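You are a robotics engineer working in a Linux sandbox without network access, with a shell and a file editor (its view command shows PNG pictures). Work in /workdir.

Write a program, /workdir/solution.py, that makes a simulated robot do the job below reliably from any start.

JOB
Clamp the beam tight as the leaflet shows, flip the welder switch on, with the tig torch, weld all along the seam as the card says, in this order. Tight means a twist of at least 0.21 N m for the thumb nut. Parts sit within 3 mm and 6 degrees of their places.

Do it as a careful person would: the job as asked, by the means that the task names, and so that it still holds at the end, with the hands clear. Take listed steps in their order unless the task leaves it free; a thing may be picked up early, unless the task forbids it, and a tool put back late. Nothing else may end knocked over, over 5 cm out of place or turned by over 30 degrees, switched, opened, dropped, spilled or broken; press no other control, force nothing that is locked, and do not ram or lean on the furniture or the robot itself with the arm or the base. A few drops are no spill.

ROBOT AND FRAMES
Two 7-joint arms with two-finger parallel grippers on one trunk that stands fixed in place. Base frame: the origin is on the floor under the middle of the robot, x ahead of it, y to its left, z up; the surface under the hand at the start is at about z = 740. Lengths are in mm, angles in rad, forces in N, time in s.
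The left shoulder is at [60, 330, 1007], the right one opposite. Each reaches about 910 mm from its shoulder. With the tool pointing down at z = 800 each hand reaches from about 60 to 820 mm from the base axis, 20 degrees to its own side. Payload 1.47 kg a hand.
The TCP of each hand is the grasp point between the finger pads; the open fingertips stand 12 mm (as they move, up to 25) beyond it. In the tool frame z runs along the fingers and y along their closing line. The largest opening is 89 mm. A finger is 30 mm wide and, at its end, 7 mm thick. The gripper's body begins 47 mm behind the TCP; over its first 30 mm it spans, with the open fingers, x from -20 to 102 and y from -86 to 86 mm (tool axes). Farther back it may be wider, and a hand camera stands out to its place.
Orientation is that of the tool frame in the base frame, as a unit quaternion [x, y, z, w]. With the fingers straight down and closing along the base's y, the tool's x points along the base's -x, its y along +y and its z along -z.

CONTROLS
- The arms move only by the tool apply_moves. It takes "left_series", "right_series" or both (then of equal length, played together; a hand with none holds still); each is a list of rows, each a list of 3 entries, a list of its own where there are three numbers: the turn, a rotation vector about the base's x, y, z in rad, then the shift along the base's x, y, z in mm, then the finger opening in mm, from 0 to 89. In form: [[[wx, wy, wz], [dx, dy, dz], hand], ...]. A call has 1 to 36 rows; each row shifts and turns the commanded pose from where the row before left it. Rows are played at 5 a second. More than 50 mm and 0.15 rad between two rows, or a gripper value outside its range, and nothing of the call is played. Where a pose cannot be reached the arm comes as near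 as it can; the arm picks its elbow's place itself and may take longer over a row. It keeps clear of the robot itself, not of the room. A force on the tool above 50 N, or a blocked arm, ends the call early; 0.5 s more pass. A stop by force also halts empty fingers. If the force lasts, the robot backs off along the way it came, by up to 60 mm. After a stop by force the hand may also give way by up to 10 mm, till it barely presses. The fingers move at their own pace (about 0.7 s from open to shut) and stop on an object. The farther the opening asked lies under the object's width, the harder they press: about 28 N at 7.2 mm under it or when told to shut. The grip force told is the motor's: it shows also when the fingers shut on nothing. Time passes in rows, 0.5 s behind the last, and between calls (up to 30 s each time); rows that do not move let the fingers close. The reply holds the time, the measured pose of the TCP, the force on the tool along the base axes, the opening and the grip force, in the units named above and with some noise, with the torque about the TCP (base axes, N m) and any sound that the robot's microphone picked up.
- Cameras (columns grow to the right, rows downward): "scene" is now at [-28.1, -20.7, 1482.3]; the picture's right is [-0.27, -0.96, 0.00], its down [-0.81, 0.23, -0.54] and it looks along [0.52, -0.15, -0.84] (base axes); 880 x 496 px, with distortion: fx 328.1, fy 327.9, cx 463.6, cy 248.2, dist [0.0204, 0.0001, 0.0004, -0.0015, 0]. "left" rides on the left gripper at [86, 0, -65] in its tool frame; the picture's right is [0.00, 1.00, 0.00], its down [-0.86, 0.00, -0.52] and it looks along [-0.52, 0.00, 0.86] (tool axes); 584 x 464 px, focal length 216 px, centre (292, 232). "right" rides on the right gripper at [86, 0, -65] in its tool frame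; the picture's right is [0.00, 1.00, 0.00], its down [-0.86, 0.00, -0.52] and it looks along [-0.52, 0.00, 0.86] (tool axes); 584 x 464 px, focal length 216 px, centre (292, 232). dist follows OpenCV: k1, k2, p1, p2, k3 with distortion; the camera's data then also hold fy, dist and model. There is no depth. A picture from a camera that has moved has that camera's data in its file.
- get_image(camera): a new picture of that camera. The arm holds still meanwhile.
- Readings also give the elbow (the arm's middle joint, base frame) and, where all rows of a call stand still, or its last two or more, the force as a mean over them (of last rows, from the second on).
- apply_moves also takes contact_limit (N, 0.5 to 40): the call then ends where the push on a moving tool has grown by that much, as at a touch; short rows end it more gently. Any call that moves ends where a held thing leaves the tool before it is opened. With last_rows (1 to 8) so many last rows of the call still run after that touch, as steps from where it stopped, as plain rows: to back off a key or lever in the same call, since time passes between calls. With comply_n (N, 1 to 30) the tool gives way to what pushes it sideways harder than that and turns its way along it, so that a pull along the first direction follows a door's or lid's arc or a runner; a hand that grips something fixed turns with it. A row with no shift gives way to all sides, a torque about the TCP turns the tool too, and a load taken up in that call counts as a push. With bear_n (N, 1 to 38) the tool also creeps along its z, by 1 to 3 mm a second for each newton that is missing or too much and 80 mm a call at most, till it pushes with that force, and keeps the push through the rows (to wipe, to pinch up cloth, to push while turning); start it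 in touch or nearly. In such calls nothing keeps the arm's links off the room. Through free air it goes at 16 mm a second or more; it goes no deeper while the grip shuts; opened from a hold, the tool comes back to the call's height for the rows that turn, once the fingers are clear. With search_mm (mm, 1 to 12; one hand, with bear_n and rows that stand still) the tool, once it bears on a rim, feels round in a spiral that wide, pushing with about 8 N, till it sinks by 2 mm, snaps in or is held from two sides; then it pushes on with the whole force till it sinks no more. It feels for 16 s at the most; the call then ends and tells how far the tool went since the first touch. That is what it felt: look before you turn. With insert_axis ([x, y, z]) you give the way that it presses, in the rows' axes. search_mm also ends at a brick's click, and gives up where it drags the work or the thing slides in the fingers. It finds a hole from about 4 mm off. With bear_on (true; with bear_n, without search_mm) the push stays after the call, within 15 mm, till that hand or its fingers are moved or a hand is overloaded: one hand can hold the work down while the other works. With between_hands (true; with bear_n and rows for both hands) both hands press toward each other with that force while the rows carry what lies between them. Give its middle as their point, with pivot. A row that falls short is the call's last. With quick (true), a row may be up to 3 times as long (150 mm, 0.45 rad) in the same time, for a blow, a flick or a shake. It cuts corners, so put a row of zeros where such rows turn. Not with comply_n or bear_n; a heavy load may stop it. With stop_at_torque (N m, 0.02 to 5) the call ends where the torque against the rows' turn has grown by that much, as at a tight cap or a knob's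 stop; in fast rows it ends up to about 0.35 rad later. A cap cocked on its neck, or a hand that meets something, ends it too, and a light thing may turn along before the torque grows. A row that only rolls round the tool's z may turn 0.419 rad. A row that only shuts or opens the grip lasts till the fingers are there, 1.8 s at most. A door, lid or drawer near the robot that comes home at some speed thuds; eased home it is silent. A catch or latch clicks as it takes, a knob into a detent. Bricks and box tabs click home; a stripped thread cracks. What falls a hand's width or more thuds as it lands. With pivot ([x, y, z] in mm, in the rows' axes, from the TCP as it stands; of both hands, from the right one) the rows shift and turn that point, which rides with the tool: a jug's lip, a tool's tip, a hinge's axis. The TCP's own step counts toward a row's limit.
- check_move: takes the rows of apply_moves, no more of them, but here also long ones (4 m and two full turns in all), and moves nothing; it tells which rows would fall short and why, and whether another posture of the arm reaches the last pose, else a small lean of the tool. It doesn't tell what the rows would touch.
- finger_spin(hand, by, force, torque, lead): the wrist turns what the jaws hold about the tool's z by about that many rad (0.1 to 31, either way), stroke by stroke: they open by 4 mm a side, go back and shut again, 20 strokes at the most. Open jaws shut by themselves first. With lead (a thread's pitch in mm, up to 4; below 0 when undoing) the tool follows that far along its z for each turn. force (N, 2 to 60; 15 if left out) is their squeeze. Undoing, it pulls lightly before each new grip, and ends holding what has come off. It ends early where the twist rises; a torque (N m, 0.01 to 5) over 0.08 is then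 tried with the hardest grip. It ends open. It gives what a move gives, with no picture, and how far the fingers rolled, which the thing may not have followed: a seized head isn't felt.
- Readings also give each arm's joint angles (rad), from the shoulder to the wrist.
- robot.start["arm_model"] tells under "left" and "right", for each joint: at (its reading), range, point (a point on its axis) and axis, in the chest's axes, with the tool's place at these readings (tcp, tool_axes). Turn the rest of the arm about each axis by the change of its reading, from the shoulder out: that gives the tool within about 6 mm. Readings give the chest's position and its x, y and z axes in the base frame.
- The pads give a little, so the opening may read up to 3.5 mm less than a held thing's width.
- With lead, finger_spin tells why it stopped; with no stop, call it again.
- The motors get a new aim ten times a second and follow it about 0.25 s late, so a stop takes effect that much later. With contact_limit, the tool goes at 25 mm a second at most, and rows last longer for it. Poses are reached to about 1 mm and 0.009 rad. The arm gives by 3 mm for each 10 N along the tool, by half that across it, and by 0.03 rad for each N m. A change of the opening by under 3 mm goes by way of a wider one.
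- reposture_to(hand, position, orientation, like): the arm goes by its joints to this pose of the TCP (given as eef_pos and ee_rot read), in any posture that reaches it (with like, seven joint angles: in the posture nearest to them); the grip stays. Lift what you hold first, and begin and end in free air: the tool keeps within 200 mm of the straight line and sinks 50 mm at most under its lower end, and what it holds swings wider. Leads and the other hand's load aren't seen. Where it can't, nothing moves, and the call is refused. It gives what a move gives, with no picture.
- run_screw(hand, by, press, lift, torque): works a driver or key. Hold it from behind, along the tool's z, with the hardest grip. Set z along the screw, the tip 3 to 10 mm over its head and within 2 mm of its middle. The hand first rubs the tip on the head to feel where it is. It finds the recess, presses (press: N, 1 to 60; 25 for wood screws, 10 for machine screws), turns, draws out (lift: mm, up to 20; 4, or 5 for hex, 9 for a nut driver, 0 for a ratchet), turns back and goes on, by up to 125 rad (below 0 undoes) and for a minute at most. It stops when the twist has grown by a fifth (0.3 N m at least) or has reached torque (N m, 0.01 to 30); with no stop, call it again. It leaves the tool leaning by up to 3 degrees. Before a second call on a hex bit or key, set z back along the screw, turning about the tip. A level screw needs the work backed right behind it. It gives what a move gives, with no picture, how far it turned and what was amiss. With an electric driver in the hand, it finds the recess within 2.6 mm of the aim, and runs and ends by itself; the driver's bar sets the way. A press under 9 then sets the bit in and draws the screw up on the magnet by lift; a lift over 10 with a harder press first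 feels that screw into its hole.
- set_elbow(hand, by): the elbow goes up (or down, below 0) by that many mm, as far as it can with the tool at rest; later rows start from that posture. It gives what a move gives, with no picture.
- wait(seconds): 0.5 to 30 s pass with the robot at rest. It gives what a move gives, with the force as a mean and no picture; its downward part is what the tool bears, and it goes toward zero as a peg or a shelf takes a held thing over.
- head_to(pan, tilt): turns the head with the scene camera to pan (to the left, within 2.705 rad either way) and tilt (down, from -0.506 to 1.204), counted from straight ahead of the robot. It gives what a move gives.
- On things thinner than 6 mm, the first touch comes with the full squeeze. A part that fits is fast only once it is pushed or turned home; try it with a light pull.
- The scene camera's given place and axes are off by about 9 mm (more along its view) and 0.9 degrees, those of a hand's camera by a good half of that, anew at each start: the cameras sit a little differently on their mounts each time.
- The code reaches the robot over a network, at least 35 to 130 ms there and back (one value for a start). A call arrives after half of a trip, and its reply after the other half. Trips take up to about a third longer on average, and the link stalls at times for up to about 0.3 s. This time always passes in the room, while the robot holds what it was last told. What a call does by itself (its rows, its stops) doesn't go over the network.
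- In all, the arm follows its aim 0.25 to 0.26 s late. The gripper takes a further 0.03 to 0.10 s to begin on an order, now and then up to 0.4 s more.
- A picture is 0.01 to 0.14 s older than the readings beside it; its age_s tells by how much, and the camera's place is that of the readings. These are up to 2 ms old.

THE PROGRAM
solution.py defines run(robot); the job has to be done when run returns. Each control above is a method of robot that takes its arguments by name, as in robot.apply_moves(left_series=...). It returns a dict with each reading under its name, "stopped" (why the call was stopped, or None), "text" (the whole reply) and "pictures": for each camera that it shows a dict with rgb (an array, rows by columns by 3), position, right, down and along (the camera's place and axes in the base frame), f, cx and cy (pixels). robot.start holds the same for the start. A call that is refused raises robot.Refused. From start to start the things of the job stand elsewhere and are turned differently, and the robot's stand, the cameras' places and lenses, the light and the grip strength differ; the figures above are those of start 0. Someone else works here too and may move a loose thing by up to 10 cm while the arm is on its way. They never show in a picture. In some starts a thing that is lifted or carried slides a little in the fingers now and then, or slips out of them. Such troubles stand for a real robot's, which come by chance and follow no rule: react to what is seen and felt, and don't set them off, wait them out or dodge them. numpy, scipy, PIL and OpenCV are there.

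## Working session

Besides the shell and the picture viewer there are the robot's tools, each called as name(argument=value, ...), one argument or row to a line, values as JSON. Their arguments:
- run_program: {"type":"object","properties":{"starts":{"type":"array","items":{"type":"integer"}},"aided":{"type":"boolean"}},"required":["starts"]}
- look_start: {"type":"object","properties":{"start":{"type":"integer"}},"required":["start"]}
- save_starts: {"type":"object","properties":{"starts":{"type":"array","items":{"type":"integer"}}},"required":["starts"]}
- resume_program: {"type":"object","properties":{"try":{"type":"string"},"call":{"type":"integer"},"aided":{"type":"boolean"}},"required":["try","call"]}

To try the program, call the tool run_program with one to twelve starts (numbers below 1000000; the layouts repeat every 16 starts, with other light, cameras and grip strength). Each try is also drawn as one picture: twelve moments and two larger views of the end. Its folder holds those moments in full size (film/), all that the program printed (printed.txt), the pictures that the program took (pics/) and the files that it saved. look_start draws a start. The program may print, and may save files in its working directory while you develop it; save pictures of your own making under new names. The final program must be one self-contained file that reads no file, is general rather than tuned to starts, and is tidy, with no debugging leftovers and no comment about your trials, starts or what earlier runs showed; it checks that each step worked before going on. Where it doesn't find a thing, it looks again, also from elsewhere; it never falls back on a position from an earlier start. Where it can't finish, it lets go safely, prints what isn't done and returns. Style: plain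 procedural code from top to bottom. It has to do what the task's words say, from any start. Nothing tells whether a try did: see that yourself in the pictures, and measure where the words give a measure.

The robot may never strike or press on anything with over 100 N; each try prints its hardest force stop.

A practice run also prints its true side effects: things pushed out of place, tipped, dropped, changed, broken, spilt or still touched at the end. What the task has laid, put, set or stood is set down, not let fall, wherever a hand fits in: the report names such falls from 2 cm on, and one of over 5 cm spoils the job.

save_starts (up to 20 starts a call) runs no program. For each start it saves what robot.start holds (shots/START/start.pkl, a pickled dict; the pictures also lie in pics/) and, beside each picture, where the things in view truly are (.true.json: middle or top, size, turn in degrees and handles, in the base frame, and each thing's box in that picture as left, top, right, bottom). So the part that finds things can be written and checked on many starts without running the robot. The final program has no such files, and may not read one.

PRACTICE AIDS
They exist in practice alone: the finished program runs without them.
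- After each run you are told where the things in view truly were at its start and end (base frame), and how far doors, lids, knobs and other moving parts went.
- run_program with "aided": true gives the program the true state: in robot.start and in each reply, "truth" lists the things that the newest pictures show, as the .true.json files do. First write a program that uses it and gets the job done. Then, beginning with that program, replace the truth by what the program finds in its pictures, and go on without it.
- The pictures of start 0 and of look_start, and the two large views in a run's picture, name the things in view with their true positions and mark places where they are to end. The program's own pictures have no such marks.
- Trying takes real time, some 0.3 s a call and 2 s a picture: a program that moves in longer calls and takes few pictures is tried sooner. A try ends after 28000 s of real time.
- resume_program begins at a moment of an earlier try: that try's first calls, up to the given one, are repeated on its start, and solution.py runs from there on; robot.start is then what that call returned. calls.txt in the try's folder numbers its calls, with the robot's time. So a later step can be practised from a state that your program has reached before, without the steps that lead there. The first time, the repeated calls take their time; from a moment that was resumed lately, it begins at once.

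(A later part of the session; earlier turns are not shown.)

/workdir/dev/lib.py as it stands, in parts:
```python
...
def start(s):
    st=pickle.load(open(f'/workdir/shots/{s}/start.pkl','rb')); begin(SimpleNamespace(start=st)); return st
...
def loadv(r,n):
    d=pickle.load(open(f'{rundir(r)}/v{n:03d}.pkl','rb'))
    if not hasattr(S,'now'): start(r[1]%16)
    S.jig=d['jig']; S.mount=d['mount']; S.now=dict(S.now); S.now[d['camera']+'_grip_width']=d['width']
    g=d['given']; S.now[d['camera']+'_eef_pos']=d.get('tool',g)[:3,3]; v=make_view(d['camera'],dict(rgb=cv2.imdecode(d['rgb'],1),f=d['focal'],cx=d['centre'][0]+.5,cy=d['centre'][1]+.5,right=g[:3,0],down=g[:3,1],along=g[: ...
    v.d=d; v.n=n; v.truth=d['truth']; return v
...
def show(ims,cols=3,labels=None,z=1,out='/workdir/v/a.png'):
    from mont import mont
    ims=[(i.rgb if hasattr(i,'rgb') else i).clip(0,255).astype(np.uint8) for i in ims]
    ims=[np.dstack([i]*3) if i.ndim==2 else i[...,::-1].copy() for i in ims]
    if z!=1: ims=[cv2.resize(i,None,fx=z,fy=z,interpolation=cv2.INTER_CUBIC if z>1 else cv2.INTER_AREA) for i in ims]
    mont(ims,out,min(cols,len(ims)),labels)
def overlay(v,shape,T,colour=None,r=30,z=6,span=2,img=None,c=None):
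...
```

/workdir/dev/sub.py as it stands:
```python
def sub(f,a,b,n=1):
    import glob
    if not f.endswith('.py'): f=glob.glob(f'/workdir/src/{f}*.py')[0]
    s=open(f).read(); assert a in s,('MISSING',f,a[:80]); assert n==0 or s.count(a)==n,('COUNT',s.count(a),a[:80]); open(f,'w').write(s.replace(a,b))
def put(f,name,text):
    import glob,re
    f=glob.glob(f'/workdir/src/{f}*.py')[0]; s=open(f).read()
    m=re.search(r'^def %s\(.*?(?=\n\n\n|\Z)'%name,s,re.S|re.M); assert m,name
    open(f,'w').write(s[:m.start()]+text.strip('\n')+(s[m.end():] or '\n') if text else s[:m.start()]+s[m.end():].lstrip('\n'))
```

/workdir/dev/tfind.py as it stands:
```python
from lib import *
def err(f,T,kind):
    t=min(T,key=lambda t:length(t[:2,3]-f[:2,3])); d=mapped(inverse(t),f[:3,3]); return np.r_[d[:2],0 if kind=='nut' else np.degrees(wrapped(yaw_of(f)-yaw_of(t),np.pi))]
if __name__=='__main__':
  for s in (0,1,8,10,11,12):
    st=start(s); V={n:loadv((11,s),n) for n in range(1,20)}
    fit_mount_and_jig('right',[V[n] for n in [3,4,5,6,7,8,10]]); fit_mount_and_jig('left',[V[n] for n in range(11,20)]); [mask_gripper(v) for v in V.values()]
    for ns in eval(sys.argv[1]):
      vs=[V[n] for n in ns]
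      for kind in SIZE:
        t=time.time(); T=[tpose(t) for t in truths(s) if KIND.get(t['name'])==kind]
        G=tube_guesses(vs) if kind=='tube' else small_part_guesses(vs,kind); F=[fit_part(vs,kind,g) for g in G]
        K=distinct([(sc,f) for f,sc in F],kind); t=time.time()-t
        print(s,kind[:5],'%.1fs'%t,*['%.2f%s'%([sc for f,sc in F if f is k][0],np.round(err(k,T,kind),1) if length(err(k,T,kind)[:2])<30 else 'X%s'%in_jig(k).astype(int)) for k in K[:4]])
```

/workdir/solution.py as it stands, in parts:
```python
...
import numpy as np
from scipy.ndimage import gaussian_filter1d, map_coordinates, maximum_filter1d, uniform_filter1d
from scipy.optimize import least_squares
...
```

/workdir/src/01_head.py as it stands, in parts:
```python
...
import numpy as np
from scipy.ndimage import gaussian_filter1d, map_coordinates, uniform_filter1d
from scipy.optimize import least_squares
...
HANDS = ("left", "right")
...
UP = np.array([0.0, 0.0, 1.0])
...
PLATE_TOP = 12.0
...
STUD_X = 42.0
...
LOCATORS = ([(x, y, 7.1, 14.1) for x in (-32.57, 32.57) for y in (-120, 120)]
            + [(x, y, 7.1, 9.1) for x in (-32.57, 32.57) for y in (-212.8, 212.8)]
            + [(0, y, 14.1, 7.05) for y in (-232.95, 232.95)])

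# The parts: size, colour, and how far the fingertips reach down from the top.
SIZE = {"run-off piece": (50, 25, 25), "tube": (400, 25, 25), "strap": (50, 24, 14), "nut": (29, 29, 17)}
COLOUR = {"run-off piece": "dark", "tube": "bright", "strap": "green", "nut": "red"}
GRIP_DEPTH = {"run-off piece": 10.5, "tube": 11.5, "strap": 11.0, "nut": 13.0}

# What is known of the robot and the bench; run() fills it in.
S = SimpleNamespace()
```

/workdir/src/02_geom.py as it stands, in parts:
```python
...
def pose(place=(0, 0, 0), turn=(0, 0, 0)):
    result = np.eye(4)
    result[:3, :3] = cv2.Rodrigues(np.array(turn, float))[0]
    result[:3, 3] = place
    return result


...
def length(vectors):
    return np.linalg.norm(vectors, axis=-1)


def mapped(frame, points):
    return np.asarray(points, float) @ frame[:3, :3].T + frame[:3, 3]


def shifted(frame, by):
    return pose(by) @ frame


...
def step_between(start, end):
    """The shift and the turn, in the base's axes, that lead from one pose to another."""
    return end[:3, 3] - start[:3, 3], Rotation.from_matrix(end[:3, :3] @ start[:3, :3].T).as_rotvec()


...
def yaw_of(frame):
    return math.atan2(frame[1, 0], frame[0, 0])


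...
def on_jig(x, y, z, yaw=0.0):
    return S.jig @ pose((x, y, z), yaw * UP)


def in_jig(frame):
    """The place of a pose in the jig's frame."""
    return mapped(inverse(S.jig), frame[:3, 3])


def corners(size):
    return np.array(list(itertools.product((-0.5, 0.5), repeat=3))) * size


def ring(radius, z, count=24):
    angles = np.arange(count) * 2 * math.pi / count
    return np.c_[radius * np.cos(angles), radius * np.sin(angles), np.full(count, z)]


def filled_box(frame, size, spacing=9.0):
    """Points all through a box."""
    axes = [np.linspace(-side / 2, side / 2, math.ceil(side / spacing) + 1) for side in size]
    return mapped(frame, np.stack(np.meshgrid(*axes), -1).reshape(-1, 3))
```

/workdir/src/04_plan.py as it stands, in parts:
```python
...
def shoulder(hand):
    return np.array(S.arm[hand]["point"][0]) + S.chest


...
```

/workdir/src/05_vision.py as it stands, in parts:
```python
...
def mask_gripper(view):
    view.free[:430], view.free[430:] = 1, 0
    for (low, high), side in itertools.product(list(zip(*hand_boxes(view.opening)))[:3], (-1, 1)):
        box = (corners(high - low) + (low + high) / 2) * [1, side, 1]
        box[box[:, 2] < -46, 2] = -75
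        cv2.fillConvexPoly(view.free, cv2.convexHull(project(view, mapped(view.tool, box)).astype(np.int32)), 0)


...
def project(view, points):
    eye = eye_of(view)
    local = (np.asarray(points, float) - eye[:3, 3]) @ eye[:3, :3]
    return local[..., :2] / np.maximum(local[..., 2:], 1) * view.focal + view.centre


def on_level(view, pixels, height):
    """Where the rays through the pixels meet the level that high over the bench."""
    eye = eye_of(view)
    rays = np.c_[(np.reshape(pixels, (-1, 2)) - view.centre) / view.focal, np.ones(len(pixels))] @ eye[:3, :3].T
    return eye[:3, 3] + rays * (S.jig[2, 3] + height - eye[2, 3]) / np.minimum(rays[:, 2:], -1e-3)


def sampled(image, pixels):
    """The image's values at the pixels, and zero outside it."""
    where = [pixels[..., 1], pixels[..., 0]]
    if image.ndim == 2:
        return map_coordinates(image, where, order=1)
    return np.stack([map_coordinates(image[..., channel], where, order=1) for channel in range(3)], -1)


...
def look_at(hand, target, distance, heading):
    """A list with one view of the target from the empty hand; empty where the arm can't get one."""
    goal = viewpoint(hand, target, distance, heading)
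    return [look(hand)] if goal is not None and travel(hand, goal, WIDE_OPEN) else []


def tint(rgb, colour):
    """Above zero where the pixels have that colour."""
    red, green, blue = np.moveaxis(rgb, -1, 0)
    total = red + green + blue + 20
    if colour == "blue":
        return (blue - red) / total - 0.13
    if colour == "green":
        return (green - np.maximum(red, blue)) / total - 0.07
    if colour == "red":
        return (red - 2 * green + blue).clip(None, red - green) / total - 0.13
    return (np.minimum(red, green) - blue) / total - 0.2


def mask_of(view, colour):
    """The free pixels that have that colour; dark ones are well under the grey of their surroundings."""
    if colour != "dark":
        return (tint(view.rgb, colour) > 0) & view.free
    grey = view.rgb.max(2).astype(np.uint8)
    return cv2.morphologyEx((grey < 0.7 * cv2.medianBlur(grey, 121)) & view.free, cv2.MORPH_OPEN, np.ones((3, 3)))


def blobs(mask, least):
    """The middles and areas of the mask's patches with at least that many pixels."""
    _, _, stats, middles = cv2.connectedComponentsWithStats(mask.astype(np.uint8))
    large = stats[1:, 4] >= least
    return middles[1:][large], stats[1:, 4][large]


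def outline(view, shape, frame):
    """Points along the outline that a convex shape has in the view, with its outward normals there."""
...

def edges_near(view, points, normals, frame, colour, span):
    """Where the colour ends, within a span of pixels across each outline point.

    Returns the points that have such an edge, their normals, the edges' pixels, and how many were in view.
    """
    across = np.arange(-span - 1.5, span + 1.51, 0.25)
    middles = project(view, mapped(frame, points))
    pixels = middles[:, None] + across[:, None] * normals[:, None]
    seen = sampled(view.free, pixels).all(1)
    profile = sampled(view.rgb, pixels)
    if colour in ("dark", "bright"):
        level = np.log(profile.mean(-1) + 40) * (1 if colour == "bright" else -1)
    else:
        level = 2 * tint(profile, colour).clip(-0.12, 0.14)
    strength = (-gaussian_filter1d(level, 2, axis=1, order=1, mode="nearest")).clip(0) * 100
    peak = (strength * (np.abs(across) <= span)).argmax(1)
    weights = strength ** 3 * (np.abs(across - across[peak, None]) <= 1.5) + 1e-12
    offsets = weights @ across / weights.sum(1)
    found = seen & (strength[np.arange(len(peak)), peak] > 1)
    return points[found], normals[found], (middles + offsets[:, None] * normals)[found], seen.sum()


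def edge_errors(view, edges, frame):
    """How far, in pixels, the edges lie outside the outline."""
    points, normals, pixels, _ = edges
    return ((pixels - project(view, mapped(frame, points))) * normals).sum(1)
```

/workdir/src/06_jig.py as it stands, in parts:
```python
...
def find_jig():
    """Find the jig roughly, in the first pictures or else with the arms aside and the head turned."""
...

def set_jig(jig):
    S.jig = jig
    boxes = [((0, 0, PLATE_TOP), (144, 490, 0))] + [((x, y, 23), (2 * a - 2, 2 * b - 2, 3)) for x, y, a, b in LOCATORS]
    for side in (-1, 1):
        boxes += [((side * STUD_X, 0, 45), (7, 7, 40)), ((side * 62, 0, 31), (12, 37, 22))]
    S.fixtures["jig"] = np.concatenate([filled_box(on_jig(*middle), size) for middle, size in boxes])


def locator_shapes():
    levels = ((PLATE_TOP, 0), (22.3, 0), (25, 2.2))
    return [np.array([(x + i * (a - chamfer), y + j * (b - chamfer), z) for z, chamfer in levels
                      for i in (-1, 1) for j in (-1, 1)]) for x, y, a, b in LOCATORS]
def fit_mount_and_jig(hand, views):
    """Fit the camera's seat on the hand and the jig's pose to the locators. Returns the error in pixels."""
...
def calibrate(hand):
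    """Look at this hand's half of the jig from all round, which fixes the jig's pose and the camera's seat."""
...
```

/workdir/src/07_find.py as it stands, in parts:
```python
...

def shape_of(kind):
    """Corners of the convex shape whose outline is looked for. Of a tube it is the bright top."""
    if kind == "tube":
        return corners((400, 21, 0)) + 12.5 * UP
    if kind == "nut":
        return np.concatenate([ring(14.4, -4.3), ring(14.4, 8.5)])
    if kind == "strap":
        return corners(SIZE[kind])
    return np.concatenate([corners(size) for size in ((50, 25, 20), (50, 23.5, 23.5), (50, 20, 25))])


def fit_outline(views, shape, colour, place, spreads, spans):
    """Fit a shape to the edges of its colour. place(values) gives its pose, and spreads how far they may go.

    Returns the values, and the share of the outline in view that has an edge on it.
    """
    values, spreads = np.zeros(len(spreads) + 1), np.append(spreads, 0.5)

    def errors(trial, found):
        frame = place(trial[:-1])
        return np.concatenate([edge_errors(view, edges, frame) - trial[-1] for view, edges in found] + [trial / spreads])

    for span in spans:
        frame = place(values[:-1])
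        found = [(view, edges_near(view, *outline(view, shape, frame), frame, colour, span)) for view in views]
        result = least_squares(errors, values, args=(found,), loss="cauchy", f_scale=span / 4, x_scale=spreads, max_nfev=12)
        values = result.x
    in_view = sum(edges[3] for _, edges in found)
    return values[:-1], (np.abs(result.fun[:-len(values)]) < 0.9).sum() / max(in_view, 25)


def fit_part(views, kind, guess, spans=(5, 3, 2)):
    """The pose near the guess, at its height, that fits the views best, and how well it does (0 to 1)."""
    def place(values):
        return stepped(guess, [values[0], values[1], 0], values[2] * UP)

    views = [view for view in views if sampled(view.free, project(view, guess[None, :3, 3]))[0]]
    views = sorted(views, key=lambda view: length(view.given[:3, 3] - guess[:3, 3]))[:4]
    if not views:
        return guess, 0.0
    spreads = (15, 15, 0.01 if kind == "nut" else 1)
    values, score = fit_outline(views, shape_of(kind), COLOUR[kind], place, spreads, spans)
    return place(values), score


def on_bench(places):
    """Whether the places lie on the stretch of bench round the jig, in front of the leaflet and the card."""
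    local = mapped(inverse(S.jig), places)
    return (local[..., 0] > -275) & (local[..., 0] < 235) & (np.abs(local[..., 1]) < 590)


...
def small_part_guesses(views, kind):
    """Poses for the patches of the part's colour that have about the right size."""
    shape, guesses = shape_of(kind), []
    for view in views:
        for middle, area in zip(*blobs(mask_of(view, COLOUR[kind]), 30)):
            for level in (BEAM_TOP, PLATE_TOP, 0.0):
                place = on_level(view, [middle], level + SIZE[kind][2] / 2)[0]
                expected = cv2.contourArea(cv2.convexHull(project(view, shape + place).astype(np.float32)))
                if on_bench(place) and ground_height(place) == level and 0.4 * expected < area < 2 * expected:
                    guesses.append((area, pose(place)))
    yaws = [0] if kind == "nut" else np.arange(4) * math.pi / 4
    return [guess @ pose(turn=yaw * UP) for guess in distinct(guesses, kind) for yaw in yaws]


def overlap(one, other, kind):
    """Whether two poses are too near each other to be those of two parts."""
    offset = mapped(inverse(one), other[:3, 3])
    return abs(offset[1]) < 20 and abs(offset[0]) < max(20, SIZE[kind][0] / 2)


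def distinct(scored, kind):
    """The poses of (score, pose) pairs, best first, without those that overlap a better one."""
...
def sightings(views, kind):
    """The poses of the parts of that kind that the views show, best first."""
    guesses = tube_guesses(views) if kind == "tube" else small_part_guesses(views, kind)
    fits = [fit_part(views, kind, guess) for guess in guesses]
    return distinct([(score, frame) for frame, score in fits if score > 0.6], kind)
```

```bash
cd /workdir/dev && python3 - <<'E'
from sub import *
put('05','edges_near','''
def edges_near(view, points, normals, frame, colour, span):
    """Where the colour ends, within a span of pixels across each outline point.

    Returns the points that have such an edge, their normals, the edges' pixels, and how many were in view.
    """
    across = np.arange(-span - 1.5, span + 1.51, 0.25)
    middles = project(view, mapped(frame, points))
    pixels = middles[:, None] + across[:, None] * normals[:, None]
    seen = sampled(view.free, pixels).all(1)
    profile = sampled(view.rgb, pixels)
    slope = gaussian_filter1d(profile, 2, axis=1, order=1, mode="nearest")
    if colour in ("dark", "bright"):
        rise = 150 * slope.mean(-1) / (profile.mean(-1) + 40)
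        strength, ending = (rise if colour == "dark" else -rise).clip(0), True
    else:
        inside = tint(profile, colour) > 0
        strength = length(slope * [0.55, 0.77, 0.33])
        ending = maximum_filter1d(np.roll(inside, 1, 1) & ~inside & (across > across[0]), 11, axis=1)
    usable = strength * ending * (np.abs(across) <= span)
    weights = strength ** 3 * (np.abs(across - across[usable.argmax(1), None]) <= 1.5) + 1e-12
    offsets = weights @ across / weights.sum(1)
    found = seen & (usable.max(1) > 1.3)
    return points[found], normals[found], (middles + offsets[:, None] * normals)[found], seen.sum()
''')
sub('01','map_coordinates, ','map_coordinates, maximum_filter1d, ')
sub('01','"nut": (29, 29, 17)}','"nut": (29, 29, 17),\n        "torch": (120, 20, 20)}')
sub('01','"nut": 13.0}','"nut": 14.0, "torch": 19.0}')
sub('01','''COLOUR = {"run-off piece": "dark", "tube": "bright", "strap": "green", "nut": "red"}\n''','')
sub('01','size, colour, and how far','their size, and how far')
sub('01','''
# What is known''','''
# The torch, from the middle of its handle: the electrode's tip and the way it points.
TORCH_TIP = np.array([107.5, 0.0, -57.3])
TORCH_RAKE = math.radians(15)

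# What is known''')
put('07','shape_of','''
def features_of(kind):
    """The convex shapes by whose outlines a thing is known, each with its colour; the main one first."""
    if kind == "tube":
        return [(corners((400, 21, 0)) + 12.5 * UP, "bright")]
    if kind == "nut":
        return [(np.concatenate([ring(14.4, -4.3), ring(14.4, 8.5)]), "red"), (ring(4.2, 8.5), "dark")]
    if kind == "strap":
        return [(corners(SIZE[kind]), "green"), (ring(4.75, 7), "dark")]
    if kind == "knob":
        return [(np.concatenate([ring(20, 0), ring(20, -4)]), "red")]
    if kind == "torch":
        cup = np.concatenate([ring(5.2, 7.6), ring(7.5, 23.7), ring(7.5, 37)])
        return [(np.concatenate([corners((120, 20, 15)), corners((120, 15, 20))]), "dark"),
                (mapped(pose(TORCH_TIP, (0, -TORCH_RAKE, 0)), cup), "pink")]
    return [(np.concatenate([corners(size) for size in ((50, 25, 20), (50, 23.5, 23.5), (50, 20, 25))]), "dark")]
''')
put('07','fit_outline','''
def fit_outlines(views, features, guess, spreads, spans):
    """Fit the features to the edges of their colours.

    The spreads tell how far the pose may be from the guess: three shifts and three turns, in its own axes.
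    Returns the pose, and the share of the main outline in view that has an edge on it.
    """
    scales = np.append(spreads, [0.5] * len(features))

    def placed(values):
        return guess @ pose(*(values * scales)[:6].reshape(2, 3))

    def errors(values, found):
        frame, widening = placed(values), (values * scales)[6:]
        return np.concatenate([edge_errors(view, edges, frame) - widening[k] for k, view, edges in found] + [0.3 * values])

    values = np.zeros(len(scales))
    for span in spans:
        frame = placed(values)
        found = [(k, view, edges_near(view, *outline(view, shape, frame), frame, colour, span))
                 for k, (shape, colour) in enumerate(features) for view in views]
        for _ in range(4):
            misses = errors(values, found)
            slopes = np.array([errors(values + nudge, found) - misses for nudge in 1e-3 * np.eye(len(values))]) / 1e-3
            weights = 1 / (1 + (4 * misses / span) ** 2)
            weights[-len(values):] = 10
            values -= np.linalg.solve(slopes * weights @ slopes.T, slopes * weights @ misses)
    main = found[:len(views)]
    hits = (np.abs(errors(values, main)[:-len(values)]) < 1).sum()
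    return placed(values), hits / max(sum(edges[3] for _, _, edges in main), 20)
''')
put('07','fit_part','''
def fit_part(views, kind, guess):
    """The pose near the guess, at its height, that fits the nearest views best, and how well it does (0 to 1)."""
    views = [view for view in views if sampled(view.free, project(view, guess[None, :3, 3]))[0]]
    views = sorted(views, key=lambda view: length(view.given[:3, 3] - guess[:3, 3]))[:4]
    if not views:
        return guess, 0.0
    round_part = kind in ("nut", "knob")
    return fit_outlines(views, features_of(kind), guess, (10, 10, 0, 0, 0, 0 if round_part else 0.6), (6, 4, 2))
''')
sub('07','''    shape, guesses = shape_of(kind), []''','''    (shape, colour), guesses = features_of(kind)[0], []''')
sub('07','COLOUR[kind]','colour')
sub('07','score > 0.6]','score > 0.55]')
sub('05','''    return (np.minimum(red, green) - blue)''','''    if colour == "pink":
        return (red - 2 * green + blue).clip(None, red - green) / total - 0.06
    return (np.minimum(red, green) - blue)''')
E
cat >> ../src/07_find.py <<'E'


def nearer_hand(place):
    return min(HANDS, key=lambda hand: length(place - shoulder(hand)) + 200 * S.parked[hand])


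def more_views(near=None):
    """Views taken one after another: of the place where a thing was last, then of the whole bench."""
    stations = [] if near is None else [(near, 310, math.pi), (near, 260, math.pi / 2)]
    for heading in (math.pi, math.pi / 2):
        stations += [(on_jig(x, y, 15)[:3, 3], 320, heading)
                     for x, y in ((50, 390), (-150, 0), (-130, 390), (130, 40), (-60, -260))]
    for target, distance, heading in stations:
        yield from look_at(nearer_hand(target), target, distance, yaw_of(S.jig) + heading)


def search(what, finder, views, near=None):
    """What the finder makes of the views; while that is nothing, views from elsewhere are added to them."""
    found, further = finder(views) if views else None, more_views(near)
    while found is None:
        views.append(next(further, None))
        if views[-1] is None:
            raise RuntimeError(f"{what} can't be found")
        found = finder(views)
    return found


def find_pair(views, kind):
    fixtures = np.concatenate([S.fixtures["switch"], S.fixtures["torch"]])
    found = [frame for frame in sightings(views, kind) if length(fixtures - frame[:3, 3]).min() > 45]
    return found[:2] if len(found) >= 2 else None


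def find_again(part):
    """Look for a part that isn't where it was thought to be."""
    def finder(views):
        twins = [other.pose for other in S.parts if other.kind == part.kind and other is not part]
        return next((frame for frame in sightings(views, part.kind) if not overlap(twins[0], frame, part.kind)), None)

    last = part.pose[:3, 3] * [1, 1, 0] + (S.jig[2, 3] + 15) * UP
    part.pose = search(f"a {part.kind}", finder, [], last)


def find_switch(views):
    """The pose of the red disc under the switch's bar, known by the yellow box all round it."""
    guesses = []
    for view in views:
        for place in on_level(view, blobs(mask_of(view, "red"), 80)[0], KNOB_FOOT + 5):
            box = sampled(view.rgb, project(view, ring(33, -9) + place))
            if on_bench(place) and (tint(box, "yellow") > 0).mean() > 0.5:
                guesses.append((-length(view.given[:3, 3] - place), pose(place - 5 * UP)))
    fits = [fit_part(views, "knob", guess) for guess in distinct(guesses, "nut")]
    return next((frame for frame, score in fits if score > 0.35), None)


def find_torch(views):
    """The pose of the torch in its rest, known by its pink cup and dark handle."""
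    cup = features_of("torch")[1][0].mean(0)
    handle, guesses = np.outer(np.arange(-55, 90, 8), [1, 0, 0]), []
    for view in views:
        for place in on_level(view, blobs(mask_of(view, "pink"), 25)[0], TORCH_REST + cup[2]):
            for yaw in np.radians(np.arange(0, 360, 3)) if on_bench(place) else ():
                guess = pose(place, yaw * UP) @ pose(-cup)
                pixels = project(view, mapped(guess, handle))
                dark = sampled(view.free, pixels) & (sampled(view.rgb, pixels).max(1) < 0.75 * np.median(view.rgb[:280]))
                guesses += [(dark.mean(), guess)] if dark.mean() > 0.8 else []
    fits = [fit_part(views, "torch", guess) for guess in distinct(guesses, "nut")[:6]]
    frame, score = max(fits, key=lambda fit: fit[1], default=(None, 0))
    return frame if score > 0.5 else None


def survey():
    """Find the jig, the welder's switch, the torch and the eight loose parts."""
    find_jig()
    views = calibrate("right")
    views += look_at("right", on_jig(-90, -350, 60)[:3, 3], 240, yaw_of(S.jig) + math.pi)
    S.knob = search("the welder's switch", find_switch, views)
    S.fixtures["switch"] = np.concatenate([filled_box(shifted(S.knob, -26 * UP), (96, 84, 44)),
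                                           filled_box(shifted(S.knob, 10 * UP), (28, 28, 20))])
    S.torch = SimpleNamespace(kind="torch", pose=search("the torch", find_torch, views))
    S.fixtures["rest"] = filled_box(shifted(S.torch.pose, -38 * UP), (100, 28, 76))
    S.fixtures["torch"] = np.concatenate([filled_box(S.torch.pose, (170, 20, 20)),
                                          filled_box(S.torch.pose @ pose((92, 0, -12)), (30, 16, 90))])
    views += calibrate("left")
    views += look_at("left", on_jig(50, 390, 15)[:3, 3], 320, yaw_of(S.jig) + math.pi)
    for kind in ("nut", "strap", "run-off piece", "tube"):
        pair = search(f"the second {kind}", lambda views, kind=kind: find_pair(views, kind), views)
        S.parts += [SimpleNamespace(kind=kind, pose=frame, done=False) for frame in pair]
E
python3 - <<'E'
from sub import *
sub('01','TORCH_RAKE = math.radians(15)\n','''TORCH_RAKE = math.radians(15)

# Heights over the bench: the torch's handle in its rest, and the foot and top of the switch's bar.
TORCH_REST = 76.0
KNOB_FOOT = 48.0
KNOB_TOP = 68.0
''')
put('06','set_jig','''
def set_jig(jig):
    """Take that pose for the jig, and keep the hands off it and off the leaflet and card that lean back behind it."""
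    S.jig = jig
    boxes = [((0, 0, PLATE_TOP), (144, 490, 0))] + [((x, y, 23), (2 * a - 2, 2 * b - 2, 3)) for x, y, a, b in LOCATORS]
    for side in (-1, 1):
        boxes += [((side * STUD_X, 0, 45), (7, 7, 40)), ((side * 62, 0, 31), (12, 37, 22))]
    for z in range(0, 270, 18):
        boxes += [((205 + 0.75 * z, 355, z), (0, 440, 0)), ((236 + 0.75 * z, -60, z), (0, 320, 0))]
    S.fixtures["jig"] = np.concatenate([filled_box(on_jig(*middle), size) for middle, size in boxes])
''')
E
sed -i "s/for kind in SIZE:/for kind in KIND.values():/" tfind.py; python3 tfind.py '[(3,8,10,11,12,15,16)]' | grep 'nut\|tube' | cut -c1-110; python3 - <<'E'
from lib import *
ims=[];ims2=[]
for s in (0,1,8,10,11,12):
    st=start(s); V={n:loadv((11,s),n) for n in range(1,20)}; fit_mount_and_jig('left',[V[n] for n in range(11,20)]); fit_mount_and_jig('right',[V[n] for n in [3,4,5,6,7,8,10]]); [mask_gripper(v) for v in V.values()]
    vs=[V[n] for n in (3,4,7,8,10)]; t=time.time(); k=find_switch(vs); T=find_torch(vs); t=time.time()-t
    k2,sc=fit_outlines([V[n] for n in (7,8,9)],features_of('knob'),k,(5,5,5,0,0,0),(4,2,2)); T2,sc2=fit_outlines([V[n] for n in (4,5,6,7,8,9,10)],features_of('torch'),T,(5,5,5,.1,.1,.1),(4,2,2))
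    print(s,round(t,1),in_jig(k),round(fit_part(vs,'knob',k)[1],2),in_jig(k2),round(sc,2),'|',in_jig(T),round(yaw_of(T),3),round(fit_part(vs,'torch',T)[1],2),in_jig(T2),step_between(T,T2)[1]*1e3)
    if s in(0,11): ims+=[overlay(V[9],features_of('knob')[0][0],k2,'red',50,3),overlay(V[7],features_of('torch')[0][0],T,'dark',75,2),overlay(V[9],features_of('torch')[1][0],T,'pink',30,5,c=project(V[9],mapped(T,[100,0,-35])))]
    X,Y=np.meshgrid(np.arange(300,100,-2.),np.arange(620,-280,-2.),indexing='ij'); P=mapped(S.jig,np.dstack([X,Y,0*X]))
    im=np.where((Y>230)[...,None],sampled(V[16].rgb,project(V[16],P)),sampled(V[15].rgb,project(V[15],P))); im[47,22:243]=[255,0,0]; im[32,260:420]=[255,0,0]; ims2.append(im)
show(ims+[np.vstack(ims2[:3]),np.vstack(ims2[3:])],4)
E
```

```text
0 tube 0.5s 0.91[-0.5 -0.5 -0.7] 0.74[ 0.9  0.6 -0.4] 0.45X[222 355  12] 0.14X[-236  134   12]
0 nut 0.1s 0.94[0.5 0.9 0. ] 0.93[0.9 1.4 0. ]
1 tube 0.5s 0.91[-1.  -0.3 -0.4] 0.84[-0.9  0.4 -0.4] 0.13X[-246 -418   12] 0.12X[-229 -178   12]
1 nut 0.1s 0.99[-0.1 -0.1  0. ] 0.94[-0.9  0.3  0. ] 0.37X[ -94 -502    8]
8 tube 0.5s 0.73[-0.1  1.3 -0.5] 0.63[ 0.  0. -0.] 0.19X[-235  122   12] 0.15X[200 347  12]
8 nut 0.1s 0.98[-0.9  0.1  0. ] 0.78[-0.6  1.1  0. ] 0.12X[ -59 -440    8]
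10 tube 0.5s 0.90[ 0.2 -0.2 -0.5] 0.90[0.6 1.3 0.1] 0.24X[-211  229   12] 0.17X[-236 -198   12]
10 nut 0.1s 0.94[ 0.9 -0.9  0. ] 0.90[-0.8 -0.2  0. ] 0.41X[-100 -499    8]
11 tube 0.5s 0.91[0.3 0.3 0.2] 0.85[0.1 1.3 0.5] 0.18X[93  0 12] 0.15X[228 247  12]
11 nut 0.1s 1.00[-1.5  0.7  0. ] 0.94[ 1.2 -0.7  0. ] 0.65X[ -96 -495    8] 0.01X[ -56 -445    8]
12 tube 0.5s 0.93[0.1 0.2 0.1] 0.88[ 0.2 -1.4  0.1] 0.20X[221 294  12] 0.16X[-226 -103   12]
12 nut 0.1s 0.97[-0.8  0.3  0. ] 0.95[-0.7  0.7  0. ]Traceback (most recent call last):
  File "<stdin>", line 6, in <module>
  File "<string>", line 668, in fit_outlines
  File "<string>", line 660, in placed
ValueError: matmul: Input operand 0 does not have enough dimensions (has 0, gufunc core with signature (n?,k),(k,m?)->(n?,m?) requires 1)
```

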